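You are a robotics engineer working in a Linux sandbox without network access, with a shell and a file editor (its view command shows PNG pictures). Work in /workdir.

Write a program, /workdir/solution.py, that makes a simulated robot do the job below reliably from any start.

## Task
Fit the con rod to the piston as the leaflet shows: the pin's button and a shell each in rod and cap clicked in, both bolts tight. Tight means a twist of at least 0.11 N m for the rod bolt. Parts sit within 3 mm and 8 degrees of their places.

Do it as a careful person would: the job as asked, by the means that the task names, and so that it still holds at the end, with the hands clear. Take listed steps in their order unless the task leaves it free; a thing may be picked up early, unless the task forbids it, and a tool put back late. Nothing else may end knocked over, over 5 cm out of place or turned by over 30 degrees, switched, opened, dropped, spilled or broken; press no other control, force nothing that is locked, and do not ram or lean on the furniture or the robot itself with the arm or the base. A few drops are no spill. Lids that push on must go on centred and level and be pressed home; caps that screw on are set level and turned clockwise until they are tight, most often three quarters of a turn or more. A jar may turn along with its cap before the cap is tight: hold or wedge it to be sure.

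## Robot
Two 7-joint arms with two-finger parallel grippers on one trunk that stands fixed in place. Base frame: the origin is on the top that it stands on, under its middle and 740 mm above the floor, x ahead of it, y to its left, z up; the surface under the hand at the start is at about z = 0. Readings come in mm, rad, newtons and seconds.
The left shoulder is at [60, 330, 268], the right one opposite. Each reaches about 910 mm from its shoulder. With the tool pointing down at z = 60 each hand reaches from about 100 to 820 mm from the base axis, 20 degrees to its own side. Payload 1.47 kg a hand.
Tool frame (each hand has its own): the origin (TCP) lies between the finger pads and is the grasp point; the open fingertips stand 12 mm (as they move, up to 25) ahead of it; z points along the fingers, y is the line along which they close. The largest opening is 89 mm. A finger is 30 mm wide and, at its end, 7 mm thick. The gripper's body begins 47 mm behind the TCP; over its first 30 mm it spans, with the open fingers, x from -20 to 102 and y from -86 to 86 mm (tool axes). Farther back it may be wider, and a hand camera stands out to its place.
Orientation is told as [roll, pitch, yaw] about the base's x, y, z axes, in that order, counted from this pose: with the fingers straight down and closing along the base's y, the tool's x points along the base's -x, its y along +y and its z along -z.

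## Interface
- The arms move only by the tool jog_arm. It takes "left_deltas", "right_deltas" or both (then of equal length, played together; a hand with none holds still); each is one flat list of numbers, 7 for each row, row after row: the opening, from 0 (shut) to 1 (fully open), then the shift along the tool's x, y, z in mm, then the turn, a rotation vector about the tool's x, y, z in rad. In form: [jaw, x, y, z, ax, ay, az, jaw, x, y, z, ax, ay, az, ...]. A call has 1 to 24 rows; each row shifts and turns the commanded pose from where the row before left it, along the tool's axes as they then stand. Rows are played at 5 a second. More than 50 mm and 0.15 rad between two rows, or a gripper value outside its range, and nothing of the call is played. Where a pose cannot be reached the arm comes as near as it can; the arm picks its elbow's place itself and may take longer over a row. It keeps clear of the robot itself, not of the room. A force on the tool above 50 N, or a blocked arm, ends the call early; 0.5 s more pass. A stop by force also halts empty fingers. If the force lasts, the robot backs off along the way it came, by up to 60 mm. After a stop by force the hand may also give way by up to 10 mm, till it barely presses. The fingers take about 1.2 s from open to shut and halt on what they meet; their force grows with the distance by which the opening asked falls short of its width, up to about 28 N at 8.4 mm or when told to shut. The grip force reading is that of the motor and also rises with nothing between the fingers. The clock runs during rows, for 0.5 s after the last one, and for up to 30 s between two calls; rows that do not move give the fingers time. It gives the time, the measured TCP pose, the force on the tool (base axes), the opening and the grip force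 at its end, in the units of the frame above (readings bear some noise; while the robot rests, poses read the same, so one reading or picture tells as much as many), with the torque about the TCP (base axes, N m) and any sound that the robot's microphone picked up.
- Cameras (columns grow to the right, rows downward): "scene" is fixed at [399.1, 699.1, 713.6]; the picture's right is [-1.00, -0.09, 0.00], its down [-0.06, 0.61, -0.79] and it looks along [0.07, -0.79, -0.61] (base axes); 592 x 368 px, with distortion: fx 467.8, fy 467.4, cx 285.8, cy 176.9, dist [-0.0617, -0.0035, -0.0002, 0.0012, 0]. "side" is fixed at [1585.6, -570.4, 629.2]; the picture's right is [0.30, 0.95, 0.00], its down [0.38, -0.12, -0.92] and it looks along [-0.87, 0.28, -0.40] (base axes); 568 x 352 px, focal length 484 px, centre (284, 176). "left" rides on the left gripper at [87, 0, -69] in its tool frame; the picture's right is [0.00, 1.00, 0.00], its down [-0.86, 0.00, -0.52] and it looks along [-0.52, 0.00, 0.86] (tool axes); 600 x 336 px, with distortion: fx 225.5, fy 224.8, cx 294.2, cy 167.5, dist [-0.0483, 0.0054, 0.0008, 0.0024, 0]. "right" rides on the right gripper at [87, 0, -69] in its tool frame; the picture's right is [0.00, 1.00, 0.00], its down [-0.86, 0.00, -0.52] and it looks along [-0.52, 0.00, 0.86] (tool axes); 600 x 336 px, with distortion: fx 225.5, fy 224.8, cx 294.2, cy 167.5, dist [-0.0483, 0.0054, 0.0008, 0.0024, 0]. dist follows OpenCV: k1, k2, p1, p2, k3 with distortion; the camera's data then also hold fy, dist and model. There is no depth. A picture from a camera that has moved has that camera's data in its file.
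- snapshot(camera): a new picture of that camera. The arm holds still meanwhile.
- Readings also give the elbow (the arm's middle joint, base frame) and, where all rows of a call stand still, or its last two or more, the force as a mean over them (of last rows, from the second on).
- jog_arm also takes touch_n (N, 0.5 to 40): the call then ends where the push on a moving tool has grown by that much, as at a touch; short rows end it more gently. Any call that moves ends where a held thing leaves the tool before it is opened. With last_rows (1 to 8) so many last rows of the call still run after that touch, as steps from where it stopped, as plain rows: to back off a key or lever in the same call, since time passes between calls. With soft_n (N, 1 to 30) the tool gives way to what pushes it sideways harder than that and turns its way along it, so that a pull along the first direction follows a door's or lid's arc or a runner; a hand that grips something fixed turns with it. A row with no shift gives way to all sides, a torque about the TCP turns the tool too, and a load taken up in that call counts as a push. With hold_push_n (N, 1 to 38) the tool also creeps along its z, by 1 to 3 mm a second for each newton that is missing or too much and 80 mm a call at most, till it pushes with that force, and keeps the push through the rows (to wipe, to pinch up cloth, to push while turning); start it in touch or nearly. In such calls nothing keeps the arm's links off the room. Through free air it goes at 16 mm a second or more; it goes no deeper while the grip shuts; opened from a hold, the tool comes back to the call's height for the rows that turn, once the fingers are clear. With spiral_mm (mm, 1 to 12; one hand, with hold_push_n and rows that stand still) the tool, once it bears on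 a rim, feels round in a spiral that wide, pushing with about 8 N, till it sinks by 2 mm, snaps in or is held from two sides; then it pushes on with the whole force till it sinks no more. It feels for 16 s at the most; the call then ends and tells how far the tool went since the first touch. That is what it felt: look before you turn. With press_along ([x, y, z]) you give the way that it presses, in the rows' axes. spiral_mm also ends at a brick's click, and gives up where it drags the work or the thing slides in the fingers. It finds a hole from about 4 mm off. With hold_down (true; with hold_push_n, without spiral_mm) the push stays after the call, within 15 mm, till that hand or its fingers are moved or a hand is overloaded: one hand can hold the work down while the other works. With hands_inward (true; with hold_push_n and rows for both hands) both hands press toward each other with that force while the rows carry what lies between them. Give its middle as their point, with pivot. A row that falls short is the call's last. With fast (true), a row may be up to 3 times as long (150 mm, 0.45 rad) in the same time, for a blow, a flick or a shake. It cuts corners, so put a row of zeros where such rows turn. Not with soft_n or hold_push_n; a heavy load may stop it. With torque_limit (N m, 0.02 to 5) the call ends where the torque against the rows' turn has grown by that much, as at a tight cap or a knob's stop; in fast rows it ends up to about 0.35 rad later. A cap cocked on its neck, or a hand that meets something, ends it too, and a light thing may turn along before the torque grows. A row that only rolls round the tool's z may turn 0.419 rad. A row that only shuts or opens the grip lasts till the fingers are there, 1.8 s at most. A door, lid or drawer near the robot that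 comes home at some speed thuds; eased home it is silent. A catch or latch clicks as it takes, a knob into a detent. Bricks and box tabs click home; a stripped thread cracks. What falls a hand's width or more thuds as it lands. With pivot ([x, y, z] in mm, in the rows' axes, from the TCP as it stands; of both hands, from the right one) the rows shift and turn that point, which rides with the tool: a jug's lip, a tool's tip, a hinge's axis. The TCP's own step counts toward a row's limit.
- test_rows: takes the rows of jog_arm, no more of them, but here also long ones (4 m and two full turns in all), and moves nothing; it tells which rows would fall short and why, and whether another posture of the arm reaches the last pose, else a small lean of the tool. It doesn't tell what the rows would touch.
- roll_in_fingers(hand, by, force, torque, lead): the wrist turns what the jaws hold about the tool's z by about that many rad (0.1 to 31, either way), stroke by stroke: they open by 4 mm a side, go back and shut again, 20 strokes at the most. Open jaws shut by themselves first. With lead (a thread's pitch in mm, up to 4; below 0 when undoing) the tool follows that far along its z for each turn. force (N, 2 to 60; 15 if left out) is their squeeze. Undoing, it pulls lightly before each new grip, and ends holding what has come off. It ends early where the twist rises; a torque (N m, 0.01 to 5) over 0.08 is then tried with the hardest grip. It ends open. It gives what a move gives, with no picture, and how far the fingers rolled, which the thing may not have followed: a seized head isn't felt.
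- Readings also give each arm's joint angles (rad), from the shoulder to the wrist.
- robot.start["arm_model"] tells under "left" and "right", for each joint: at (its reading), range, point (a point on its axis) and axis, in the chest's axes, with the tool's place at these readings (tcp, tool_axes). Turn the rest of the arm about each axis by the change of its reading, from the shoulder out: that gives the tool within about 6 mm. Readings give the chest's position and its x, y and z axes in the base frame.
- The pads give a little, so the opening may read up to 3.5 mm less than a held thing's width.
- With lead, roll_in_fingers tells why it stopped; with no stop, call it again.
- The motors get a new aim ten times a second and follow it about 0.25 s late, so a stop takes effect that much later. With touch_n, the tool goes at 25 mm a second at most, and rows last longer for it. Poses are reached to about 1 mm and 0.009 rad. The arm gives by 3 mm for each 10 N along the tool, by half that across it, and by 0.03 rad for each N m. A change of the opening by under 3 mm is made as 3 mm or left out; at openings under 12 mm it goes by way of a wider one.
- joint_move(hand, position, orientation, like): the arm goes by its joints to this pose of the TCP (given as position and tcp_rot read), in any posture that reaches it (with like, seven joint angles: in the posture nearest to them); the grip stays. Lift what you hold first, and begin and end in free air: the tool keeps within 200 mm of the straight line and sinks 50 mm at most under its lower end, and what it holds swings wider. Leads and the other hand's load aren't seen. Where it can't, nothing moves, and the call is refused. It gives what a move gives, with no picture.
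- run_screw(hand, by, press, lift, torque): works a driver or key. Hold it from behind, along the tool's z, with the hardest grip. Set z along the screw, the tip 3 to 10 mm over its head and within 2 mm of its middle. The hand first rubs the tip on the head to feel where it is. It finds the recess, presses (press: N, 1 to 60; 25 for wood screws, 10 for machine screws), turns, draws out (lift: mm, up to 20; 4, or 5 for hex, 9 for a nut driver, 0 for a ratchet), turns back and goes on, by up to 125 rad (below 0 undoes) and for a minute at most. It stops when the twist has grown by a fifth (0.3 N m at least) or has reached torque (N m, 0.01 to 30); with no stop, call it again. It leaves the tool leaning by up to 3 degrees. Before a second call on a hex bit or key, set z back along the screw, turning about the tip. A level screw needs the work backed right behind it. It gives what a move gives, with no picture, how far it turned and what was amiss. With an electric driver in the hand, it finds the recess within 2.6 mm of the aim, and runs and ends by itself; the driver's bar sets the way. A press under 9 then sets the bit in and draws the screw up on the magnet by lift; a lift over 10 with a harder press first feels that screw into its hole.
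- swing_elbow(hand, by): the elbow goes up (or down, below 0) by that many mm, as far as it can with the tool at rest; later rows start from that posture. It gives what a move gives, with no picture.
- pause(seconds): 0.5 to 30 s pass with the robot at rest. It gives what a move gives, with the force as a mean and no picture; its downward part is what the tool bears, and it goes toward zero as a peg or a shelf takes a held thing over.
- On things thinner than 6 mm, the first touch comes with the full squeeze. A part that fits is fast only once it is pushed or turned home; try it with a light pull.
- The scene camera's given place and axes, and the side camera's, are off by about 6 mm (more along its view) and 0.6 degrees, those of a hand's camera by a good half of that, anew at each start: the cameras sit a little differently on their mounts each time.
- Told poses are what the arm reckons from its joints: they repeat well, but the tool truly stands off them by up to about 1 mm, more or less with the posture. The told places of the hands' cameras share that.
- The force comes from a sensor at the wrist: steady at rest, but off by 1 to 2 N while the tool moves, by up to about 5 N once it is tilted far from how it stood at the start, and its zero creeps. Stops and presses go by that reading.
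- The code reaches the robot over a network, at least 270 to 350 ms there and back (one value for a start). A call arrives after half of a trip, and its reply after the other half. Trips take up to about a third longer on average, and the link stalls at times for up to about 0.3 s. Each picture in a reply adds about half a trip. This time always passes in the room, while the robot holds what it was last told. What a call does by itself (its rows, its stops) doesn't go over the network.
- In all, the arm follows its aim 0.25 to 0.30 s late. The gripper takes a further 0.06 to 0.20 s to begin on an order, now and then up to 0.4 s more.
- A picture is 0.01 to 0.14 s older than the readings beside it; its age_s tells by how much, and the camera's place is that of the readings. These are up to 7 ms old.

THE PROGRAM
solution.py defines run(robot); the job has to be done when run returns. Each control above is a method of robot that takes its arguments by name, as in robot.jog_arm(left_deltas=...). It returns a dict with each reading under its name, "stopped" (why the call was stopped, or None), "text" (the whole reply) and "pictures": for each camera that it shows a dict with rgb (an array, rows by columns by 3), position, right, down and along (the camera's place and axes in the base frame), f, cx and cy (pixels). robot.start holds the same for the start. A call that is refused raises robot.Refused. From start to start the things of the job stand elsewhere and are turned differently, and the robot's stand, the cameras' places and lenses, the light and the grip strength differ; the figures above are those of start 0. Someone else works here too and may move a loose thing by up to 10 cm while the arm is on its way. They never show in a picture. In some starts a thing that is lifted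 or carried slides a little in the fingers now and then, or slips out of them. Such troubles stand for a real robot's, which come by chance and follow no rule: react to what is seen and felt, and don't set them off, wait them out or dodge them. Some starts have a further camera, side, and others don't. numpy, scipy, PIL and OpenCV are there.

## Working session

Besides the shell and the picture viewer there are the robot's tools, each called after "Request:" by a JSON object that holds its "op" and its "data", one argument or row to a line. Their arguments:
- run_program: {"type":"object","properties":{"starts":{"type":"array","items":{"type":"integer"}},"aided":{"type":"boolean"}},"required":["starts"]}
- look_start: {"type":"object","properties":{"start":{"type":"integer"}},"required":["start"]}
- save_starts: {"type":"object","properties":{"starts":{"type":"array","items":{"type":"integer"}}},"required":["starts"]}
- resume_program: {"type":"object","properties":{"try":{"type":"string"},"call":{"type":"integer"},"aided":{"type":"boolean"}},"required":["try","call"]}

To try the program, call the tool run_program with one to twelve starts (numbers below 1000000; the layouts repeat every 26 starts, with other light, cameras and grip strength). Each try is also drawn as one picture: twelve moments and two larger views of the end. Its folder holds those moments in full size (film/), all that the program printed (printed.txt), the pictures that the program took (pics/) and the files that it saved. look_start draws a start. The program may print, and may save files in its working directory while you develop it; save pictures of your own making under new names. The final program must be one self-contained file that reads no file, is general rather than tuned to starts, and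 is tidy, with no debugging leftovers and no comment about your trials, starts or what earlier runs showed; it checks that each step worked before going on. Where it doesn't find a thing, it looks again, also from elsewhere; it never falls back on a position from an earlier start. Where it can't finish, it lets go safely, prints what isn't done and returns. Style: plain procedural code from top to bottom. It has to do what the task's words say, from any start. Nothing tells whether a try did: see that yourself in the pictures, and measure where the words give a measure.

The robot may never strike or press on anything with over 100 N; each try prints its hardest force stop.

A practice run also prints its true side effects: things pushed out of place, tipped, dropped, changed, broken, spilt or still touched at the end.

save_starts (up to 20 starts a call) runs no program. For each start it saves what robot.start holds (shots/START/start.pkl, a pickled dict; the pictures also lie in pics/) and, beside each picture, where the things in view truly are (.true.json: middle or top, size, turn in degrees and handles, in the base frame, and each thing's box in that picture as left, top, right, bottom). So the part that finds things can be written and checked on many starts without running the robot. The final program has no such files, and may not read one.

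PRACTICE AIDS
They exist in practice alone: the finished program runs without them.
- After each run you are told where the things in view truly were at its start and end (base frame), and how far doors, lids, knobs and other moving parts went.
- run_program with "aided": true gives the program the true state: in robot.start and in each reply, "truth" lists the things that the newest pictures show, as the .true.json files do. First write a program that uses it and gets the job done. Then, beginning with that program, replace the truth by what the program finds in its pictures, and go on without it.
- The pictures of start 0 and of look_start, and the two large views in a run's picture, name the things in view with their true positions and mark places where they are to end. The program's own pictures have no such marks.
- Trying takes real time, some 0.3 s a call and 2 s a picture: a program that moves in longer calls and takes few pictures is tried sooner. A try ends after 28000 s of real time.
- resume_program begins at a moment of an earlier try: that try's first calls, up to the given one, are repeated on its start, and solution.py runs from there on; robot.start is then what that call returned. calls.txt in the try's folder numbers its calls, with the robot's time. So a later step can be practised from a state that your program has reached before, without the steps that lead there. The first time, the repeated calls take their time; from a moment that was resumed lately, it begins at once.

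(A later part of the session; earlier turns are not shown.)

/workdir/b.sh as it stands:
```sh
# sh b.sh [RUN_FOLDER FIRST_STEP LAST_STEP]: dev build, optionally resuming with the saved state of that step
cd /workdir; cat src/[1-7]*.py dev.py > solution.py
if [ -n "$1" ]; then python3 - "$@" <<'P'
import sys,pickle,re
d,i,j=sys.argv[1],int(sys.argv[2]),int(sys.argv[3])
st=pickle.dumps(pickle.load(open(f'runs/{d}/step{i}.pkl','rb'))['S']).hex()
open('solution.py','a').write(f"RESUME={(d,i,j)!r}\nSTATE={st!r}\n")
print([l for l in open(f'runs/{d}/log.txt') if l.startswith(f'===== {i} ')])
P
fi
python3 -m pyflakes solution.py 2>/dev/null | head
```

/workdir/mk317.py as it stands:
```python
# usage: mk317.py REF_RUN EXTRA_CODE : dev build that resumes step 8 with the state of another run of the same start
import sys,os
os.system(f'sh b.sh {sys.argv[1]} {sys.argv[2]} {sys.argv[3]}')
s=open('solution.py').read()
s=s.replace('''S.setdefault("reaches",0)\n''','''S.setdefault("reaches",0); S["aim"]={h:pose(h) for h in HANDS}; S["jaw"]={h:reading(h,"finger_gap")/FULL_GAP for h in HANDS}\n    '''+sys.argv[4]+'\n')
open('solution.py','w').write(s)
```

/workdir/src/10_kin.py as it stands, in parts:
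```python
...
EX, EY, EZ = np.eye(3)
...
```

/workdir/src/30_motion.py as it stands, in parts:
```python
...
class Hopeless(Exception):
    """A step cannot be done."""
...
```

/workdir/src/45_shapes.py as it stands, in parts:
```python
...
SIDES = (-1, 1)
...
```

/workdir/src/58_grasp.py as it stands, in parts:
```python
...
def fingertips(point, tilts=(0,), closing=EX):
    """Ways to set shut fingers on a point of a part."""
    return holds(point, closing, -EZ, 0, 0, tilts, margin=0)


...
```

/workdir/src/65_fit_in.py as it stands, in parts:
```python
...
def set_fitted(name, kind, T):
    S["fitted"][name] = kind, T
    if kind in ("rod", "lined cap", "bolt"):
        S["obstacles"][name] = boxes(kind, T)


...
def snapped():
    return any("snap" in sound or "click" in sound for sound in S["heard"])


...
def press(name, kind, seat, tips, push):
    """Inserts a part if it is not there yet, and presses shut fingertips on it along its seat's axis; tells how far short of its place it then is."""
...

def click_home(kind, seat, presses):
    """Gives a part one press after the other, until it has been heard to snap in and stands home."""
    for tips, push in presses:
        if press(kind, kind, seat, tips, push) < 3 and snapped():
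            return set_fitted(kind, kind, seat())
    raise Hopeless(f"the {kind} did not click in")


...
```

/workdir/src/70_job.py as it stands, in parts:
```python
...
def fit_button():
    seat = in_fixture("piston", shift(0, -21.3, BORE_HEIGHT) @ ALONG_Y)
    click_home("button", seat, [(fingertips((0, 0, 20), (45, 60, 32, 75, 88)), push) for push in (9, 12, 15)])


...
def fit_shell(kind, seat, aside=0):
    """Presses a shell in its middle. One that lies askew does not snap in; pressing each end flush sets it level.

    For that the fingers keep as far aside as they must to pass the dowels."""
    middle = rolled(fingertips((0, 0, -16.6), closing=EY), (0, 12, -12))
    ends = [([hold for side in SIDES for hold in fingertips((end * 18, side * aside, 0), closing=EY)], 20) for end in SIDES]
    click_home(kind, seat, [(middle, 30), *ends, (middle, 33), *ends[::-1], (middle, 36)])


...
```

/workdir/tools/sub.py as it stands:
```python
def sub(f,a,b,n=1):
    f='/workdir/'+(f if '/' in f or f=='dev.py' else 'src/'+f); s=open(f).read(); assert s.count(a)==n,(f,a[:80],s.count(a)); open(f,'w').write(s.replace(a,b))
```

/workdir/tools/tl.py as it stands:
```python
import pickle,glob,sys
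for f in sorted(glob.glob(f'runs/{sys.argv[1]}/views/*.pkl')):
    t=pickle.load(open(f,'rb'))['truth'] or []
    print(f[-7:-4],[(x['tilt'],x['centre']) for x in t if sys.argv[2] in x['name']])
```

```bash
cd /workdir && python3 - <<'P'
exec(open('tools/sub.py').read())
sub('70_job.py','closing=EY)], 20) for end in SIDES]','closing=EY)], 30) for end in SIDES]')
P
python3 mk317.py 060_start317 8 9 'set_fitted("bright shell","bright shell",in_cap()@shift(z=2.7)); S["to fit"].remove("bright shell"); set_loose([p for p in S["loose"] if p["kind"]!="bright shell"]); S["heard"]=[]; globals()["find"]=known'; cat dev.py | head -120
```

```text
['===== 8 the shell in the cap call 286 337s\n']

# ---------------- development helpers (not part of the final program)
import time,pickle,os,traceback,sys
np.set_printoptions(precision=2,suppress=True,linewidth=170)
def slim(v): return {**{k:x for k,x in v.items() if k not in ('light','slants','rgb','free','green','shade','foreign')},'rgb':v['rgb'].astype(np.uint8)}
def dump(tag,views=()):
    pickle.dump(dict(views=[slim(v) for v in views],S={k:x for k,x in S.items() if k not in ('robot','reply')},reply={k:x for k,x in S['reply'].items() if k!='pictures'}),open(tag+'.pkl','wb'))
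def T2vec(T): return np.r_[T[:3,3],np.degrees(rotvec(T[:3,:3]))]
class Logged:
    def __init__(s,robot): s.r=robot; s.start=robot.start; s.Refused=robot.Refused; s.f=open('log.txt','w'); s.n=0; s.t=time.time()
    def __getattr__(s,name):
        def f(**k):
            short={a[:(1 if 'deltas' in a else 4)]:(len(b)//7 if 'deltas' in a else np.round(b,2).tolist() if isinstance(b,list) else b) for a,b in k.items() if a not in('position','orientation','like','hand')}
            h=k.get('hand') or k.get('camera') or ('left' if 'left_deltas' in k else 'right'); s.n+=1
            due=LAST.get('left')==1 and LAST.get('drop') and h in S.get('held',{}) and len(S['held'])==1 and S['held'][h]['kind'] in KINDS and S['jaw'][h]==0
            if due and name=='jog_arm' and k.get('touch_n',8)==8 and len(k[h+'_deltas'])>28: k[h+'_deltas']=k[h+'_deltas'][:7*np.random.randint(2,len(k[h+'_deltas'])//7+1)]
            try: r=getattr(s.r,name)(**k)
            except s.Refused as e: s.n-=1; note('  ',name,short,'REFUSED',str(e)[:40],joints(h),np.array(k.get('like',0))*MIRROR[h],np.array(k.get('position',0)).round()); raise
            if not S.get('held'): LAST['left']=np.random.randint(1,SPAN) if np.random.uniform()<STRESS else 999
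            elif name in('joint_move','jog_arm') and h in S['held']: LAST['left']=LAST.get('left',999)-1
            if LAST.get('left')==0 and name in('joint_move','jog_arm') and h in S.get('held',{}) and len(S['held'])==1 and LAST.get('drop') and not r['stopped'] and due and (name=='joint_move' or k.get('touch_n',8)==8):
                LAST['drop']-=1; s.r.jog_arm(**{h+'_deltas':[min(1,(S['held'][h]['width']+25)/89),0,0,0,0,0,0]*2}); r=s.r.jog_arm(**{h+'_deltas':[0.]*14}); s.n+=2; r['stopped']='TEST DROP'
            if name=='snapshot': note(s.n,name,h); LAST['truth']=r.get('truth'); return r
            if 'like' in k: open('jm.txt','a').write(' '.join(map(str,[s.n,h,*np.round(k['like'],3),*r[h+'_joint angles'],*(arm_room(h,np.array([k['like'],r[h+'_joint angles']])*MIRROR[h]).round() if 'F' in S else (0,0))]))+'\n')
            extra=[l for l in r['text'].split('\n') if not l.startswith(('clock','left_','right_','chest','left joints','right joints','stopped','hardest press','stops so far'))]
            note(s.n,name[:5],h[0],short or '',r[h+'_position'],'f',r[h+'_contact_force'],'g',r[h+'_finger_gap'],(r['stopped'] or '').replace('the force on the tool changed by as much as was asked; the commanded pose now lies on the row','touch|').split('|')[0][:150],extra or '',('dq %.2f'%np.abs(np.array(r[h+'_joint angles'])-k['like']).max() if 'like' in k else ''))
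            return r
        return f
import re
def note(*a): print(re.sub(r'np.float64|array|[\'(){},]','',' '.join(map(str,a))).replace('  ',' '),file=LOG[0].f,flush=True)
LOG=[]; LAST={}
def logged(robot): LOG.append(Logged(robot)); return LOG[0]
_align=align
def align(sights,search):
    amount,q=_align(sights,search); LAST['all']=LAST.get('all',[])+[([(v,m,displaced(T,amount@w),c) for v,m,T,w,c in sights],q)]; return amount,q
def overlay(tag,sights):
    v=sights[-1][0]; px=[seen_edges(v,m,T,c)[1] for w,m,T,c in sights if w is v]
    a=np.concatenate(px) if len(sights)==1 or tag!='refresh' else px[-1]
    if not len(a): a=np.array([[200,100],[400,300]])
    lo,hi=np.maximum(a.min(0)-25,0).astype(int),(a.max(0)+25).astype(int); k=min(4,420/(hi-lo).max())
    im=cv2.resize((255*(v['rgb'][lo[1]:hi[1],lo[0]:hi[0],::-1]/255.)**.65).astype(np.uint8),None,fx=k,fy=k,interpolation=cv2.INTER_CUBIC)
    for i,p in enumerate(px):
        for x,y in (p-lo+.5)*k: cv2.circle(im,(int(x),int(y)),0,[(0,0,255),(0,255,255),(255,0,255),(255,255,0)][i%4],-1)
    os.makedirs('dbg',exist_ok=True); cv2.imwrite('dbg/%03d_%s.png'%(LOG[0].n,tag),im)
def watch(name,show):
    f=globals()[name]
    def g(*a,**k):
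        LAST['all']=[]; t=time.time(); before=dict(S.get('held',{})); r=f(*a,**k); qs=LAST['all']
        txt=show(r,before,*a)
        if txt is not None:
            note('   #',name,txt,np.array([q for _,q in qs[-4:]]) if name in DRAW else '','%.0fs'%(time.time()-t) if time.time()-t>3 else '')
            if name in DRAW and qs: overlay(name,max(qs[-4:] if name=='refresh' else qs[-1:],key=lambda e:e[1])[0] if name not in('examine','identify') else [(a[0][-1],SHAPES[r['kind']],r['T'],a[0][-1]['gripper'])] if name=='identify' else [(r,SHAPES[S['held'][a[0]]['kind']],r['tool']@S['held'][a[0]]['part'],gripper_prisms(a[0]))])
        return r
    globals()[name]=g
DRAW=('examine','refresh','insert_and_look','identify')
def _n(o): return o and (o['hand'],[i for k in HOLDS for i,h in enumerate(HOLDS[k]) if h is o['hold']][:1],round(o['cost'],1))
NAMES={'rod':'con rod','pin':'gudgeon pin','button':'pin button','dowel':'ring dowel','copper shell':'copper bearing shell','bright shell':'bright bearing shell','cap':'rod cap','lined cap':'rod cap','bolt':'rod bolt'}
def versus(kind,T,R):
    ts=[t for t in (LAST.get('truth') or []) if t['name']==NAMES[kind]]
    if not ts: return 'TRUE?'
    c=apply(T,MIDDLE[kind]); t=min(ts,key=lambda t:norm(t['centre']-c)); tilt=np.degrees(np.arccos(min(abs(T[2,2]),1)))
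    return 'TRUE',((t['centre']-c)@R).round(1),'tilt %d/%.0f'%(t['tilt'],tilt)
watch('examine',lambda r,b,h:(S['held'][h]['kind'],(T2vec(S['held'][h]['part']@inv(b[h]['part'])@frame(b[h]['pad']))-np.r_[b[h]['pad'],0,0,0]).round(1),versus(S['held'][h]['kind'],LAST['tool']@S['held'][h]['part'],pose(h)[:3,:3])))
watch('refresh',lambda r,b,v:(apply(r,v['tool'][:3,3])-v['tool'][:3,3],{n[:3]:T2vec(inv(S['F'])@fitted(n)).round(1).tolist() for n in ('piston','rod','lined cap') if n in S['fitted']},[(t['yaw'],t['centre'][2]) for t in LAST.get('truth') or [] if t['name']=='slipper piston']))
watch('identify',lambda r,b,vs,p:r and (r['kind'],r['rest'],round(r['score'],2),centre(r).round(),(centre(r)-centre(p)).round(1),versus(r['kind'],r['T'],np.eye(3))))
watch('review',lambda r,b,*a:[(p['kind'][:3]+str(p['rest']),int(100*p['score'])) for p in S['loose']])
watch('fetch',lambda r,b,*a:(r['hand'],round(r['cost'],1),r['poses'][1][:3,2]))
watch('take',lambda r,b,p,o:(p['kind'],_n(o)))
watch('press',lambda r,b,k,*a:(k,round(r,1)))
watch('insert',lambda r,b,n,k,s:(k,(inv(s())@fitted(n))[:3,3].round(1)))
watch('drag_clear',lambda r,b,p:(p['kind'],centre(p).round()));watch('turn_round',lambda r,b:'');watch('lay_aside',lambda r,b,p:p['kind']);watch('put_down',lambda r,b,*a:'');watch('hand_over',lambda r,b,*a:'')
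VIEWS=[]
_look=look
def look(hand):
    v=_look(hand); LAST['tool']=v['tool']; LAST['tools']=LAST.get('tools',[])[-3:]+[v['tool']]; m=slim(v); m['rgb']=cv2.imencode('.png',m['rgb'])[1]
    os.makedirs('views',exist_ok=True); pickle.dump(dict(view=m,truth=LAST.get('truth'),S={k:x for k,x in S.items() if k not in ('robot','reply')},reply={k:x for k,x in S['reply'].items() if k!='pictures'}),open('views/%03d.pkl'%LOG[0].n,'wb')); return v
_do_step=do_step
def do_step(name,*a):
    i=[s[0] for s in STEPS].index(name); LAST['drop']=DROPS; dump('step%d'%i)
    if i>=STOP: raise Hopeless('test ends')
    note('=====',i,name,'call',LOG[0].n,'%.0fs'%(time.time()-LOG[0].t)); _do_step(name,*a)
_print=print
def print(*a,**k):
    if not k and LOG: note('!!!',*a)
    if not k and LOG and sys.exc_info()[0] and sys.exc_info()[0] not in (Trouble,Hopeless): note('Error',traceback.format_exc())
    _print(*a,**k)
_run=run
def run(robot):
    robot=logged(robot)
    try: (resume(robot) if RESUME else _run(robot))
    except Hopeless as e: print('HOPELESS',e)
    except Exception: note(traceback.format_exc()); raise
    finally: note('===== end %.0fs'%(time.time()-LOG[0].t)); dump('end')
RESUME=None; STRESS=0; DROPS=1; STOP=99; SPAN=6; KINDS=list(HOLDS)
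def resume(robot):
    d,i,j=RESUME; S.update(pickle.loads(bytes.fromhex(STATE))); S.update(robot=robot,reply=robot.start); S.setdefault("reaches",0)
    for step in STEPS[i:j]: do_step(*step)
```

Request:
{"op": "resume_program", "data": {
  "try": "059_start317",
  "call": 413,
  "aided": true
}}

```text
start 317: the program ran to its end; ended at 935 s after 62 calls; force stops 0; side effects: none; picture: runs/066_start317/film.png
truly, at the start (base frame, mm): con rod middle [642.0, -225.0, 12.0], turned 45.0 degrees; gudgeon pin middle [312.0, 0.0, 26.0], turned 135.0 degrees; rod cap middle [345.0, -321.0, 17.0], turned 172.0 degrees; ring dowel middle [370.0, -31.0, 8.0], turned 153.0 degrees; ring dowel middle [203.0, 47.0, 8.0], turned 76.0 degrees; pin button middle [272.0, -98.0, 10.0], turned 55.0 degrees; copper bearing shell middle [391.0, -408.0, 13.0], turned 142.0 degrees; bright bearing shell middle [514.0, -89.0, 13.0], turned 100.0 degrees; rod bolt middle [205.0, 130.0, 6.0], turned 89.0 degrees; rod bolt middle [201.0, -157.0, 6.0], turned -97.0 degrees; leaflet middle [398.0, -631.0, 133.0], turned 129.0 degrees; slipper piston middle [382.0, -184.0, 45.0], turned 135.0 degrees
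truly, at the end (base frame, mm): con rod middle [382.0, -184.0, 115.0], turned -45.0 degrees; rod cap middle [347.0, -321.0, 17.0], turned 173.0 degrees; ring dowel middle [358.0, -160.0, 196.0], turned 137.0 degrees; ring dowel middle [406.0, -208.0, 196.0], turned 150.0 degrees; pin button middle [405.0, -162.0, 54.0], turned 135.0 degrees; copper bearing shell middle [382.0, -184.0, 181.0], turned 135.0 degrees; bright bearing shell middle [347.0, -321.0, 21.0], turned -7.0 degrees; rod bolt middle [205.0, 130.0, 6.0], turned 89.0 degrees; rod bolt middle [201.0, -157.0, 6.0], turned -97.0 degrees; slipper piston middle [381.0, -184.0, 45.0], turned 135.0 degrees; leaflet middle [398.0, -631.0, 133.0], turned 129.0 degrees
```

```bash
cd /workdir && grep -E "# press|snap|click|!!!" runs/066_start317/log.txt | cut -c1-200; python3 tools/tl.py 066_start317 bright | cut -c1-150
```

```text
3 snapshot right
  # press bright shell 0.4 5s
11 snapshot right
  # press bright shell 3.4 7s
21 snapshot right
  # press bright shell -0.0 7s
31 snapshot right
  # press bright shell 0.6 6s
38 snapshot right
  # press bright shell 0.4 5s
47 snapshot right
  # press bright shell 0.2 6s
56 snapshot right
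61 jog_a r r: 23 touc: 36 [347.7 -322.1 41.7] f [-0.6 -0.7 5.0] g 0.0 stopped in row 10 right hand: touch [heard: snap] 
  # press bright shell 0.0 6s
003 [(9, [349.0, -321.0, 22.0])]
011 [(9, [349.0, -321.0, 22.0])]
021 [(7, [349.0, -321.0, 22.0])]
031 [(7, [349.0, -321.0, 22.0])]
038 [(7, [349.0, -321.0, 22.0])]
047 [(7, [349.0, -321.0, 22.0])]
056 [(0, [347.0, -320.0, 21.0])]
```

```bash
cd /workdir && sed -n 1,80p runs/066_start317/log.txt | cut -c1-170
```

```text
===== 8 the shell in the cap call 0 0s
1 jog_a r r: 2 [350.0 -320.0 93.3] f [0.4 -0.6 0.0] g 0.0  
2 joint r [346.2 -320.4 108.1] f [0.5 -0.2 -0.1] g 0.0  dq 0.01
3 snapshot right
4 jog_a r r: 5 touc: 12 [347.4 -320.9 53.3] f [0.3 -0.5 -0.3] g 0.0  
5 jog_a r r: 3 touc: 30 [347.8 -320.9 47.2] f [0.1 -0.8 -0.2] g 0.0  
6 jog_a r r: 23 touc: 30 [347.0 -320.5 42.0] f [-0.6 -0.4 4.0] g 0.0 stopped in row 10 right hand: touch 
7 jog_a r r: 8 [346.8 -321.3 108.1] f [0.4 -0.9 -0.1] g 0.0  
8 jog_a r r: 1 [345.6 -320.8 108.3] f [0.3 -0.8 -0.2] g 0.0  
  # press bright shell 0.4 5s
9 jog_a r r: 2 [345.4 -320.7 108.2] f [0.2 -0.9 0.0] g 0.0  
10 joint r [365.7 -323.4 122.4] f [0.1 -0.1 -0.1] g 0.0  dq 0.02
11 snapshot right
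12 jog_a r r: 5 touc: 12 [365.1 -323.5 67.7] f [0.2 -0.7 -0.2] g 0.0  
13 jog_a r r: 2 touc: 30 [365.3 -323.3 64.1] f [0.7 -0.4 -0.1] g 0.0  
14 jog_a r r: 23 touc: 30 [365.5 -323.4 61.4] f [-0.1 -0.4 2.3] g 0.0 stopped in row 9 right hand: touch 
15 jog_a r r: 7 [364.6 -323.6 122.0] f [0.4 -0.5 -0.2] g 0.0  
  # press bright shell 3.4 7s
16 jog_a r r: 2 [364.6 -323.5 121.8] f [0.2 -0.5 -0.1] g 0.0  
17 joint r [356.0 -322.0 122.6] f [0.3 -0.4 -0.4] g 0.0  dq 0.01
18 joint r [347.0 -320.3 123.4] f [0.3 -0.5 0.1] g 0.0  dq 0.03
19 joint r [338.5 -319.4 124.5] f [0.4 -0.4 0.0] g 0.0  dq 0.06
20 joint r [329.4 -319.3 125.3] f [0.4 -0.3 -0.2] g 0.0  dq 0.07
21 snapshot right
22 jog_a r r: 5 touc: 12 [329.1 -318.6 71.0] f [0.5 -0.4 0.0] g 0.0  
23 jog_a r r: 3 touc: 30 [329.1 -318.9 64.8] f [0.4 -0.6 -0.2] g 0.0  
24 jog_a r r: 23 touc: 30 [329.1 -318.7 58.5] f [-0.3 -0.2 2.0] g 0.0 stopped in row 11 right hand: touch 
25 jog_a r r: 8 [329.1 -319.0 124.3] f [0.4 -0.8 -0.3] g 0.0  
  # press bright shell -0.0 7s
26 jog_a r r: 2 [329.3 -318.9 124.5] f [0.4 -0.6 -0.4] g 0.0  
27 joint r [333.7 -318.3 119.8] f [0.4 -0.3 -0.1] g 0.0  dq 0.06
28 joint r [338.6 -319.5 115.2] f [0.1 -0.6 -0.3] g 0.0  dq 0.03
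29 joint r [343.3 -319.6 111.0] f [0.3 -0.6 -0.2] g 0.0  dq 0.02
30 joint r [347.0 -320.5 106.0] f [0.2 -0.6 0.1] g 0.0  dq 0.01
31 snapshot right
32 jog_a r r: 5 touc: 12 [347.2 -320.7 50.6] f [0.7 -0.4 0.0] g 0.0  
33 jog_a r r: 2 touc: 33 [347.4 -320.5 47.8] f [0.4 -0.8 0.1] g 0.0  
34 jog_a r r: 23 touc: 33 [347.2 -321.3 42.2] f [-1.0 -1.1 3.6] g 0.0 stopped in row 10 right hand: touch 
35 jog_a r r: 7 [347.1 -320.7 104.9] f [0.5 -0.7 -0.2] g 0.0  
  # press bright shell 0.6 6s
36 jog_a r r: 2 [347.1 -320.7 104.9] f [0.4 -0.8 -0.2] g 0.0  
37 joint r [329.7 -318.7 122.6] f [0.3 -0.2 0.0] g 0.0  dq 0.03
38 snapshot right
39 jog_a r r: 5 touc: 12 [329.8 -319.0 67.6] f [0.6 -0.4 0.4] g 0.0  
40 jog_a r r: 1 [329.8 -319.1 67.8] f [0.6 -0.3 0.3] g 0.0  
41 jog_a r r: 1 [329.8 -319.1 67.8] f [0.8 -0.3 0.4] g 0.0  
42 jog_a r r: 2 touc: 30 [329.1 -318.8 63.8] f [0.8 -0.6 0.0] g 0.0  
43 jog_a r r: 23 touc: 30 [329.6 -318.2 58.4] f [-0.2 0.7 1.9] g 0.0 stopped in row 10 right hand: touch 
44 jog_a r r: 7 [329.1 -319.0 122.7] f [0.7 -0.4 0.3] g 0.0  
  # press bright shell 0.4 5s
45 jog_a r r: 2 [329.0 -319.1 122.5] f [0.2 -0.5 0.2] g 0.0  
46 joint r [365.4 -323.8 122.5] f [0.5 -0.6 0.1] g 0.0  dq 0.01
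47 snapshot right
48 jog_a r r: 5 touc: 12 [364.9 -323.0 67.4] f [0.5 -0.4 0.4] g 0.0  
49 jog_a r r: 1 [366.0 -324.1 67.6] f [0.3 -0.5 0.0] g 0.0  
50 jog_a r r: 1 [364.9 -323.9 67.6] f [0.2 -0.2 0.0] g 0.0  
51 jog_a r r: 2 touc: 30 [365.1 -324.0 64.0] f [0.3 -0.5 0.1] g 0.0  
52 jog_a r r: 23 touc: 30 [364.9 -323.7 58.3] f [0.5 0.4 1.8] g 0.0 stopped in row 11 right hand: touch 
53 jog_a r r: 7 [365.1 -324.1 122.9] f [0.5 -0.1 0.2] g 0.0  
  # press bright shell 0.2 6s
54 jog_a r r: 2 [365.0 -324.0 122.7] f [0.5 -0.3 0.3] g 0.0  
55 joint r [347.2 -321.7 105.2] f [0.6 -0.5 0.2] g 0.0  dq 0.01
56 snapshot right
57 jog_a r r: 5 touc: 12 [347.5 -321.7 50.5] f [0.4 -0.3 0.0] g 0.0  
58 jog_a r r: 1 [347.3 -321.6 51.4] f [0.0 -0.5 0.1] g 0.0  
59 jog_a r r: 1 [347.4 -321.8 50.1] f [0.5 -0.2 0.1] g 0.0  
60 jog_a r r: 2 touc: 36 [347.5 -321.6 46.9] f [0.4 -0.5 0.1] g 0.0  
61 jog_a r r: 23 touc: 36 [347.7 -322.1 41.7] f [-0.6 -0.7 5.0] g 0.0 stopped in row 10 right hand: touch [heard: snap] 
62 jog_a r r: 7 [346.7 -321.2 104.4] f [-0.1 -0.4 -0.1] g 0.0  
  # press bright shell 0.0 6s
===== end 42s
```

```bash
cd /workdir && python3 - <<'P'
exec(open('tools/sub.py').read())
sub('65_fit_in.py','''def click_home(kind, seat, presses):
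    """Gives a part one press after the other, until it has been heard to snap in and stands home."""
    for tips, push in presses:
        if press(kind, kind, seat, tips, push) < 3 and snapped():
            return set_fitted(kind, kind, seat())
    raise Hopeless(f"the {kind} did not click in")
''','''def clicks_in(kind, seat, tips, push):
    """Presses a part, and tells whether it has been heard to snap in and stands home."""
    home = press(kind, kind, seat, tips, push) < 3 and snapped()
    if home:
        set_fitted(kind, kind, seat())
    return home
''')
sub('70_job.py','''    click_home("button", seat, [(fingertips((0, 0, 20), (45, 60, 32, 75, 88)), push) for push in (9, 12, 15)])
''','''    tips = fingertips((0, 0, 20), (45, 60, 32, 75, 88))
    if not any(clicks_in("button", seat, tips, push) for push in (9, 12, 15)):
        raise Hopeless("the button did not click in")
''')
sub('70_job.py','''    ends = [([hold for side in SIDES for hold in fingertips((end * 18, side * aside, 0), closing=EY)], 30) for end in SIDES]
    click_home(kind, seat, [(middle, 30), *ends, (middle, 33), *ends[::-1], (middle, 36)])
''','''    ends = [[hold for side in SIDES for hold in fingertips((end * 18, side * aside, 0), closing=EY)] for end in SIDES]
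    for push in (30, 33, 36, 38):
        if clicks_in(kind, seat, middle, push):
            return
        for end in ends:
            for firm in (30, 34, 38):
                if press(kind, kind, seat, end, firm) < 1.8:
                    break
    raise Hopeless(f"the {kind} did not click in")
''')
P
python3 mk317.py 060_start317 8 9 'set_fitted("bright shell","bright shell",in_cap()@shift(z=2.7)); S["to fit"].remove("bright shell"); set_loose([p for p in S["loose"] if p["kind"]!="bright shell"]); S["heard"]=[]; globals()["find"]=known'; grep -n "=====" runs/060_start317/log.txt
```

```text
['===== 8 the shell in the cap call 286 337s\n']
47:===== 0 the rod in the piston call 45 90s
106:===== 1 getting at the pistons bore call 90 136s
107:===== 2 the pin call 90 136s
152:===== 3 the pins button call 123 171s
242:===== 4 setting the piston as it stood call 190 241s
243:===== 5 the first dowel call 190 241s
291:===== 6 the second dowel call 226 280s
331:===== 7 the shell in the rod call 254 308s
375:===== 8 the shell in the cap call 286 337s
423:===== 9 the cap on the rod call 324 371s
527:===== 10 the first bolt call 413 475s
576:===== 11 the second bolt call 450 520s
632:===== 12 tightening the first bolt call 494 561s
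663:===== 13 tightening the second bolt call 521 662s
699:===== end 756s
```

Request:
{"op": "resume_program", "data": {
  "try": "059_start317",
  "call": 413,
  "aided": true
}}

```text
start 317: the program ran to its end; ended at 897 s after 42 calls; force stops 0; side effects: none; picture: runs/067_start317/film.png
truly, at the start (base frame, mm): con rod middle [642.0, -225.0, 12.0], turned 45.0 degrees; gudgeon pin middle [312.0, 0.0, 26.0], turned 135.0 degrees; rod cap middle [345.0, -321.0, 17.0], turned 172.0 degrees; ring dowel middle [370.0, -31.0, 8.0], turned 153.0 degrees; ring dowel middle [203.0, 47.0, 8.0], turned 76.0 degrees; pin button middle [272.0, -98.0, 10.0], turned 55.0 degrees; copper bearing shell middle [391.0, -408.0, 13.0], turned 142.0 degrees; bright bearing shell middle [514.0, -89.0, 13.0], turned 100.0 degrees; rod bolt middle [205.0, 130.0, 6.0], turned 89.0 degrees; rod bolt middle [201.0, -157.0, 6.0], turned -97.0 degrees; leaflet middle [398.0, -631.0, 133.0], turned 129.0 degrees; slipper piston middle [382.0, -184.0, 45.0], turned 135.0 degrees
truly, at the end (base frame, mm): con rod middle [382.0, -184.0, 115.0], turned -45.0 degrees; rod cap middle [347.0, -321.0, 17.0], turned 173.0 degrees; ring dowel middle [358.0, -160.0, 196.0], turned 137.0 degrees; ring dowel middle [406.0, -208.0, 196.0], turned 150.0 degrees; pin button middle [405.0, -162.0, 54.0], turned 135.0 degrees; copper bearing shell middle [382.0, -184.0, 181.0], turned 135.0 degrees; bright bearing shell middle [347.0, -321.0, 21.0], turned -7.0 degrees; rod bolt middle [205.0, 130.0, 6.0], turned 89.0 degrees; rod bolt middle [201.0, -157.0, 6.0], turned -97.0 degrees; slipper piston middle [381.0, -184.0, 45.0], turned 135.0 degrees; leaflet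 middle [398.0, -631.0, 133.0], turned 129.0 degrees
```

```bash
cd /workdir && grep -E "# press|snap\]|click|!!!" runs/067_start317/log.txt | cut -c1-200; python3 tools/tl.py 067_start317 bright | cut -c1-150; python3 mk317.py 060_start317 7 8 '_ex=examine; globals()["examine"]=lambda h:(_ex(h), S["held"][h].update(part=S["held"][h]["part"]@turn(EY,rad(10))))[0]'
```

```text
  # press bright shell 0.6 7s
  # press bright shell 3.0 5s
  # press bright shell 0.2 6s
  # press bright shell 0.3 6s
40 jog_a r r: 23 touc: 33 [347.5 -320.8 41.8] f [-0.5 -0.2 4.3] g 0.0 stopped in row 11 right hand: touch [heard: snap] 
  # press bright shell 0.1 6s
003 [(9, [349.0, -321.0, 22.0])]
012 [(9, [349.0, -321.0, 22.0])]
019 [(7, [349.0, -321.0, 22.0])]
028 [(0, [347.0, -321.0, 21.0])]
037 [(0, [347.0, -321.0, 21.0])]
['===== 7 the shell in the rod call 254 308s\n']
```

Request:
{"op": "resume_program", "data": {
  "try": "060_start317",
  "call": 254,
  "aided": true
}}

```text
start 317: the program ran to its end; ended at 657 s after 83 calls; force stops 0; side effects: pr upper is still touched; picture: runs/068_start317/film.png
truly, at the start (base frame, mm): con rod middle [642.0, -225.0, 12.0], turned 45.0 degrees; gudgeon pin middle [312.0, 0.0, 26.0], turned 135.0 degrees; rod cap middle [345.0, -321.0, 17.0], turned 172.0 degrees; ring dowel middle [370.0, -31.0, 8.0], turned 153.0 degrees; ring dowel middle [203.0, 47.0, 8.0], turned 76.0 degrees; pin button middle [272.0, -98.0, 10.0], turned 55.0 degrees; copper bearing shell middle [391.0, -408.0, 13.0], turned 142.0 degrees; bright bearing shell middle [514.0, -89.0, 13.0], turned 100.0 degrees; rod bolt middle [205.0, 130.0, 6.0], turned 89.0 degrees; rod bolt middle [201.0, -157.0, 6.0], turned -97.0 degrees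; leaflet middle [398.0, -631.0, 133.0], turned 129.0 degrees; slipper piston middle [382.0, -184.0, 45.0], turned 135.0 degrees
truly, at the end (base frame, mm): con rod middle [382.0, -184.0, 115.0], turned -46.0 degrees; gudgeon pin middle [382.0, -184.0, 53.0], turned 135.0 degrees; rod cap middle [345.0, -321.0, 17.0], turned 172.0 degrees; ring dowel middle [358.0, -160.0, 196.0], turned 109.0 degrees; ring dowel middle [408.0, -210.0, 198.0], turned 13.0 degrees; pin button middle [404.0, -161.0, 54.0], turned 135.0 degrees; copper bearing shell middle [379.0, -181.0, 271.0], turned 135.0 degrees; bright bearing shell middle [514.0, -89.0, 13.0], turned 100.0 degrees; rod bolt middle [205.0, 130.0, 6.0], turned 89.0 degrees; rod bolt middle [201.0, -157.0, 6.0], turned -97.0 degrees; slipper piston middle [381.0, -184.0, 45.0], turned 135.0 degrees
HOPELESS there is no way to put the copper shell down
```

```bash
cd /workdir && sed -n 1,120p runs/068_start317/log.txt | cut -c1-190 | grep -v "joint r\|joint l"; grep -n "def put_down" -A50 src/60_handle.py
```

```text
===== 7 the shell in the rod call 0 0s
3 jog_a r r: 2 [390.8 -408.6 136.7] f [1.0 0.0 -0.1] g 38.1  
4 snapshot right
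  # review [cop0 54 cap0 27 bol0 25 bol0 25 bri0 25] 
  # identify copper shell 0 0.55 [ 390. -408.  12.] [ 0. -0. 0.] TRUE [0.7 0.2 0.9] tilt 0/0 [0.6 0.63 0.72 0.75] 
5 jog_a r r: 3 [390.3 -407.8 76.6] f [0.8 0.2 -0.3] g 38.1  
6 snapshot right
  # identify copper shell 0 0.54 [ 391. -408.  13.] [0.4 0.1 0.5] TRUE [0.4 0.2 0.4] tilt 0/0 [0.52 0.7 0.54 0.68] 
7 jog_a r r: 1 [390.4 -407.7 78.0] f [0.7 0.1 0.0] g 38.1  
8 jog_a r r: 13 touc: 5 [390.6 -407.6 27.2] f [0.9 0.3 0.2] g 38.1  
9 jog_a r r: 2 [390.6 -407.6 27.4] f [0.9 0.1 0.5] g 22.0  
10 jog_a r r: 7 [390.8 -407.6 95.6] f [0.3 0.1 0.0] g 22.0  
11 snapshot right
  # examine copper shell [ 0.1 -0.1 0.1 -0.1 -0.  0. ] TRUE [-0.1 0.3 -0.3] tilt 0/0 [0.68] 
  # take copper shell right [1] 0.5 9s
  # fetch right 0.3 [-0.12 0.13 -0.98] 9s
20 jog_a r r: 5 touc: 12 [381.4 -183.9 234.1] f [0.7 0.1 -0.2] g 22.0  
21 snapshot right
22 jog_a r r: 2 [384.5 -187.6 259.1] f [0.9 0.0 -0.8] g 22.0  
23 snapshot right
24 jog_a r r: 2 [381.5 -183.7 234.6] f [0.9 -0.1 -0.3] g 22.0  
  # examine copper shell [-11.4 -0.7  3.7 -0.6 -1.9 -0.6] TRUE [ 9.1 0.9 -3.3] tilt 10/2 [0.29 0.3 0.49 0.48] 4s
  # refresh [-0.18 0.18 -0.13] pis: [0.0 -0.1 0.0 0.0 0.0 -0.2] rod: [-0.2 0.5 193.8 -0.2 -0.1 -0.0] [135.0 45.0] [0.67 0.67] 
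25 jog_a r r: 2 touc: 12 [388.8 -193.5 234.3] f [0.8 -0.2 -0.4] g 22.0  
26 snapshot right
27 jog_a r r: 2 [394.3 -199.0 258.3] f [0.8 -0.1 -0.4] g 22.0  
28 snapshot right
29 jog_a r r: 2 [389.3 -193.3 234.2] f [1.0 -0.2 -0.5] g 22.0  
  # examine copper shell [ 4. -0.1 -4.9 -0.9 -1.9 -1.1] TRUE [3.5 0.7 1.8] tilt 18/2 [0.26 0.35 0.37 0.37] 3s
  # refresh [-0.11 -0.07 0.23] pis: [-0.1 0.1 0.0 0.0 0.0 -0.2] rod: [-0.1 0.4 193.8 -0.2 -0.1 -0.2] [135.0 45.0] [0.62 0.63] 
30 jog_a r r: 2 touc: 12 [384.9 -188.6 230.6] f [0.8 -0.1 -0.6] g 22.0  
31 snapshot right
32 jog_a r r: 2 [391.8 -197.7 252.9] f [0.7 -0.1 -0.3] g 22.0  
33 snapshot right
34 jog_a r r: 2 [384.7 -188.7 230.6] f [1.1 -0.5 -0.4] g 22.0  
  # examine copper shell [-3.2 -0. -7.8 0.1 6.1 -0.3] TRUE [4.5 0.8 9.8] tilt 26/6 [0.36 0.38 0.34 0.7 ] 3s
  # refresh [0.01 0.08 0.16] pis: [-0.2 0.2 0.0 0.0 0.0 -0.4] rod: [-0.4 0.4 193.9 -0.1 -0.3 -0.2] [135.0 45.0] [0.65 0.65] 
35 jog_a r r: 3 [384.1 -187.8 221.2] f [1.3 -0.4 0.0] g 22.0  
36 jog_a r r: 1 [383.3 -187.8 219.2] f [0.8 -0.1 -0.3] g 22.0  
37 jog_a r r: 1 [383.3 -188.0 220.2] f [0.9 -0.2 -0.4] g 22.0  
38 jog_a r r: 13 touc: 4 [383.3 -187.6 199.6] f [0.3 -0.8 0.4] g 22.0 stopped in row 9 right hand: touch 
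39 jog_a r r: 2 hold: 6 spir: 2.5 pres: [0.68 -0.0 0.74] [379.0 -188.9 197.6] f [-0.6 -1.2 6.2] g 22.0 [the right tool went since the first touch: [-4.6 -1.4 -1.9]] 
40 jog_a r r: 5 [378.1 -188.0 225.0] f [0.6 -0.1 -0.6] g 22.0  
41 jog_a r r: 1 [378.8 -189.1 225.4] f [0.8 -0.2 -0.2] g 22.0  
42 jog_a r r: 1 touc: 12 [383.5 -187.5 219.6] f [0.9 -0.3 -0.1] g 22.0  
43 snapshot right
  # examine copper shell [ 0.2 -0.1 0.2 -0.1 -0.1 -0.1] TRUE [ 3.5 1.7 11.4] tilt 42/1 [0.43 0.45 0.5 0.49] 
  # refresh [-0.14 0.62 0.38] pis: [-0.2 0.0 0.0 0.0 0.0 0.3] rod: [-0.4 -0.0 193.9 -0.0 -0.3 0.6] [135.0 45.0] [0.68 0.68] 
44 jog_a r r: 2 touc: 12 [383.2 -186.6 219.8] f [1.0 -0.5 -0.3] g 22.0  
45 snapshot right
46 jog_a r r: 2 [395.6 -200.7 235.0] f [1.1 -0.4 0.2] g 22.0  
47 snapshot right
48 jog_a r r: 2 [383.3 -187.0 219.7] f [0.9 -0.2 -0.1] g 22.0  
  # examine copper shell [ 3.1 -0.  7.5 -0. -0.9 0. ] TRUE [-1.5 0.9 6.1] tilt 52/1 [0.33 0.29 0.56 0.55] 
  # refresh [-0.05 -0.2  0.38] pis: [-0.2 -0.0 0.0 0.0 0.0 0.4] rod: [-0.4 0.1 193.8 -0.0 -0.3 0.8] [135.0 45.0] [0.63 0.63] 
49 jog_a r r: 2 touc: 12 [384.9 -188.5 226.4] f [1.1 -0.4 -0.2] g 22.0  
50 snapshot right
51 jog_a r r: 2 [400.0 -204.2 237.7] f [1.0 -0.2 -0.2] g 22.0  
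52 snapshot right
53 jog_a r r: 2 [384.8 -188.0 225.9] f [1.0 0.1 -0.1] g 22.0  
  # examine copper shell [-4.7 0.3 4.6 -0.2 -3.8 -0.3] TRUE [1.1 1.4 2.7] tilt 61/4 [0.41 0.58 0.64 0.63] 
  # refresh [-0.29 -0.11 0.34] pis: [-0.2 -0.0 0.0 0.0 0.0 0.4] rod: [-0.4 0.0 193.7 -0.1 -0.5 0.8] [135.0 45.0] [0.58 0.58] 
54 jog_a r r: 1 [387.9 -191.2 223.5] f [0.9 -0.5 0.1] g 22.0  
55 jog_a r r: 1 [387.8 -192.6 224.5] f [1.1 -0.3 -0.1] g 22.0  
56 jog_a r r: 1 [386.4 -191.4 223.2] f [1.0 -0.3 0.0] g 22.0  
57 jog_a r r: 13 touc: 4 [387.0 -191.6 204.4] f [0.3 -0.4 1.2] g 22.0 stopped in row 9 right hand: touch 
58 jog_a r r: 2 hold: 6 spir: 3.5 pres: [0.92 -0.03 0.38] [383.2 -190.0 196.6] f [0.0 -0.1 0.5] g 22.0 stopped in row 2 right hand: it sank and bears again or is held from two sides; the com
59 jog_a r r: 6 [383.9 -190.1 229.7] f [0.7 -0.4 -0.3] g 22.0  
60 jog_a r r: 1 touc: 12 [387.5 -191.9 223.1] f [0.8 -0.6 -0.1] g 22.0  
61 snapshot right
62 jog_a r r: 2 [403.7 -208.6 233.2] f [0.4 -0.3 -0.4] g 22.0  
63 snapshot right
64 jog_a r r: 2 [387.1 -192.1 222.9] f [0.8 -0.3 0.0] g 22.0  
  # examine copper shell [-6.  0.2 6.9 0.6 -4.3 0.3] TRUE [ 5.5 1.4 -2.3] tilt 67/5 [0.36 0.47 0.49 0.48] 
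  # refresh [-0.23 0.03 0.26] pis: [-0.2 -0.0 0.0 0.0 0.0 0.4] rod: [-0.4 0.0 193.7 -0.1 -0.5 0.8] [135.0 45.0] [0.49 0.49] 
65 jog_a r r: 1 touc: 12 [392.7 -195.7 220.9] f [1.3 -0.7 0.1] g 22.0  
66 snapshot right
67 jog_a r r: 2 [410.1 -212.8 230.3] f [-0.3 -0.8 8.3] g 22.0  
68 jog_a r r: 1 [410.0 -212.8 230.2] f [-0.1 -0.7 13.3] g 22.0  
69 snapshot right
70 jog_a r r: 2 [392.7 -195.8 216.3] f [1.0 -0.6 -0.3] g 22.0  
71 jog_a r r: 1 [392.0 -195.5 220.7] f [0.4 -0.6 -0.3] g 22.0  
  # examine copper shell [ 1.5 0.1 4.7 -0.2 -0.7 0.2] TRUE [ 2.5 1.3 -5.2] tilt 72/1 [0.17 0.49 0.49 0.49] 5s
  # refresh [-0.48 0.22 1.14] pis: [-0.2 -0.0 0.0 0.0 0.0 0.4] rod: [-0.4 0.0 193.7 -0.1 -0.5 0.8] [135.0 45.0] [0.51 0.54] 
72 jog_a r r: 2 touc: 12 [392.8 -198.0 220.2] f [1.0 -0.2 -0.3] g 22.0  
73 snapshot right
  # examine copper shell [ 0. 0. 0. 0. 0. -0.] TRUE [ 0.3 1.1 -2.4] tilt 76/1 [0.01 0.01 0.15 0.15] 
  # refresh [-0.31 -0.18 0.85] pis: [-0.2 -0.0 0.0 0.0 0.0 0.4] rod: [-0.4 0.0 193.7 -0.1 -0.5 0.8] [135.0 45.0] [0.47 0.41] 
74 jog_a r r: 2 [391.6 -196.3 217.5] f [1.1 -0.4 1.3] g 22.0  
75 jog_a r r: 1 [391.6 -196.3 217.4] f [1.8 -0.1 1.6] g 22.0  
76 jog_a r r: 1 [392.5 -195.6 217.6] f [0.5 -2.0 2.8] g 22.0  
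77 jog_a r r: 13 touc: 4 [392.1 -195.4 217.4] f [0.8 -0.8 2.2] g 22.0 stopped in row 2 right hand: touch 
78 jog_a r r: 2 hold: 6 spir: 4.5 pres: [1.0 -0.04 -0.04] [389.5 -192.5 216.9] f [2.4 -4.2 4.1] g 22.0 [the right tool went since the first touch: [-2.4 2.7 0.4]] 
79 jog_a r r: 2 [389.9 -192.4 221.7] f [4.0 -4.3 -2.9] g 22.0  
80 jog_a r r: 1 [390.0 -192.5 223.0] f [3.9 -4.9 -3.2] g 22.0  
81 jog_a r r: 1 [390.6 -195.1 219.1] f [0.6 -0.7 1.0] g 22.0  
82 jog_a r r: 1 [391.8 -195.5 217.1] f [0.9 -0.4 0.1] g 22.0  
83 jog_a r r: 13 [381.0 -183.7 288.5] f [0.6 -0.7 -0.4] g 22.0  
!!! HOPELESS there is no way to put the copper shell down
===== end 101s
178:def put_down(hand, onward=None):
179-    """Lays what a hand holds on a free spot of the bench, from which it can be taken toward its seat if that is asked."""
180-    held, kind = S["held"][hand], S["held"][hand]["kind"]
181-    turns, by_bench = detours(kind, onward or {(hand, number): (0, None) for number in range(len(HOLDS[kind]))})
182-    best = None
183-    for rest in sorted(turns, key=lambda rest: (turns[rest], RESTS[kind][rest][2])):
184-        for count, parts in enumerate(free_places(kind, rest)):
185-            for part in parts:
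186-                option = cheapest(pick_options(part, held), [hand])
187-                again = option and (plan_pick(part, by_bench if turns[rest] else onward) if onward else {"cost": 0.0})
188-                if again and (not best or option["cost"] + again["cost"] < best[0]):
189-                    best = option["cost"] + again["cost"], option, part
190-            if best and best[0] < 2 + 1.5 * count + 5 * turns[rest]:
191-                break
192-        if best:
193-            break
194-    else:
195-        raise Hopeless(f"there is no way to put the {kind} down")
196-    _, option, part = best
197-    go(hand, option["postures"]) if OTHER[hand] in S["held"] else take_up(option)
198-    examine(hand)
199-    above, near, grasp = (T @ held["part"] @ inv(S["held"][hand]["part"]) for T in option["poses"])
200-    line(hand, near, moved(grasp, -4 * EZ), step=4, touch_n=4)
201-    let_go(hand, option["open"])
202-    glide(hand, moved(pose(hand), near[:3, 3] - grasp[:3, 3]), above)
203-    set_loose(S["loose"] + [part])
204-
205-
206-def drag_clear(part):
207-    """Draws a part that no hand can take toward free bench, with shut fingertips set on top of it; a round one goes best lengthwise."""
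208-    kind, others = part["kind"], obstacles([part["name"]])
209-    axis = part["T"][:3, 2] * [1, 1, 0] * (kind in ROUND)
210-    points = apply(part["T"], POINTS[kind][:300])
211-    top = min(points[points[:, 2] > points[:, 2].max() - 2], key=lambda point: norm(point - centre(part)))
212-    options = []
213-    for way in (70 * heading(angle) for angle in rad(np.arange(0, 360, 30))):
214-        room = distances(points + np.linspace(0, 1, 8)[:, None, None] * way, others).min(axis=1)
215-        cost = max(4 - room[-1] / 25, 0) + norm(top + way - (380, 0, 0)) / 100 + near_edge(top + way) / 30 + norm(np.cross(way, axis)) / 35
216-        for tips in fingertips((0, 0, 0), (0, 25, 45)) if room.min() > min(room[0], 0) - 1 else ():
217-            for on in (frame(top) @ G @ inv(tips["part"]) for G in spins(8)):
218-                poses = [moved(on, 100 * EZ), moved(on, 12 * EZ), on, moved(on, way), moved(on, way + 80 * EZ)]
219-                options.append({"poses": poses, "cost": cost + tips["cost"]})
220-    options = [{**o, "cost": o["cost"] + passage(o["poses"], [0], [part["name"]])} for o in sorted(options, key=lambda o: o["cost"])[:200]]
221-    option = cheapest(options)
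222-    set_loose([p for p in S["loose"] if option or p["name"] != part["name"]])
223-    if option:
224-        set_gap(option["hand"], 0)
225-        hand, (_, near, on, there, away) = take_up(option), option["poses"]
226-        overlap, shown, _, _ = looks([read_bench(look(hand))], part)
227-        if overlap > 0.25 or shown < 25:
228-            glide(hand, near)
```

```bash
cd /workdir && python3 mk317.py 060_start317 7 8 '_li=lead_in; globals()["lead_in"]=lambda h,k,s,spin:_li(h,k,s,spin@turn(EY,rad(10)))'
```

```text
['===== 7 the shell in the rod call 254 308s\n']
```

Request:
{"op": "resume_program", "data": {
  "try": "060_start317",
  "call": 254,
  "aided": true
}}

```text
start 317: the program ran to its end; ended at 1590 s after 593 calls; force stops 0; side effects: none; picture: runs/069_start317/film.png
truly, at the start (base frame, mm): con rod middle [642.0, -225.0, 12.0], turned 45.0 degrees; gudgeon pin middle [312.0, 0.0, 26.0], turned 135.0 degrees; rod cap middle [345.0, -321.0, 17.0], turned 172.0 degrees; ring dowel middle [370.0, -31.0, 8.0], turned 153.0 degrees; ring dowel middle [203.0, 47.0, 8.0], turned 76.0 degrees; pin button middle [272.0, -98.0, 10.0], turned 55.0 degrees; copper bearing shell middle [391.0, -408.0, 13.0], turned 142.0 degrees; bright bearing shell middle [514.0, -89.0, 13.0], turned 100.0 degrees; rod bolt middle [205.0, 130.0, 6.0], turned 89.0 degrees; rod bolt middle [201.0, -157.0, 6.0], turned -97.0 degrees; leaflet middle [398.0, -631.0, 133.0], turned 129.0 degrees; slipper piston middle [382.0, -184.0, 45.0], turned 135.0 degrees
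truly, at the end (base frame, mm): con rod middle [382.0, -185.0, 115.0], turned -45.0 degrees; rod cap middle [345.0, -321.0, 17.0], turned 172.0 degrees; ring dowel middle [358.0, -161.0, 196.0], turned 106.0 degrees; ring dowel middle [406.0, -208.0, 196.0], turned 32.0 degrees; pin button middle [404.0, -161.0, 54.0], turned 135.0 degrees; copper bearing shell middle [378.0, -185.0, 184.0], turned 135.0 degrees; bright bearing shell middle [514.0, -89.0, 13.0], turned 100.0 degrees; rod bolt middle [205.0, 130.0, 6.0], turned 89.0 degrees; rod bolt middle [201.0, -157.0, 6.0], turned -97.0 degrees; slipper piston middle [381.0, -184.0, 45.0], turned 135.0 degrees; leaflet middle [398.0, -631.0, 133.0], turned 129.0 degrees
the shell in the rod: the copper shell is not in its seat; trying again
the shell in the rod: the copper shell lay where no hand could take it; trying again
HOPELESS the copper shell is nowhere to be seen
```

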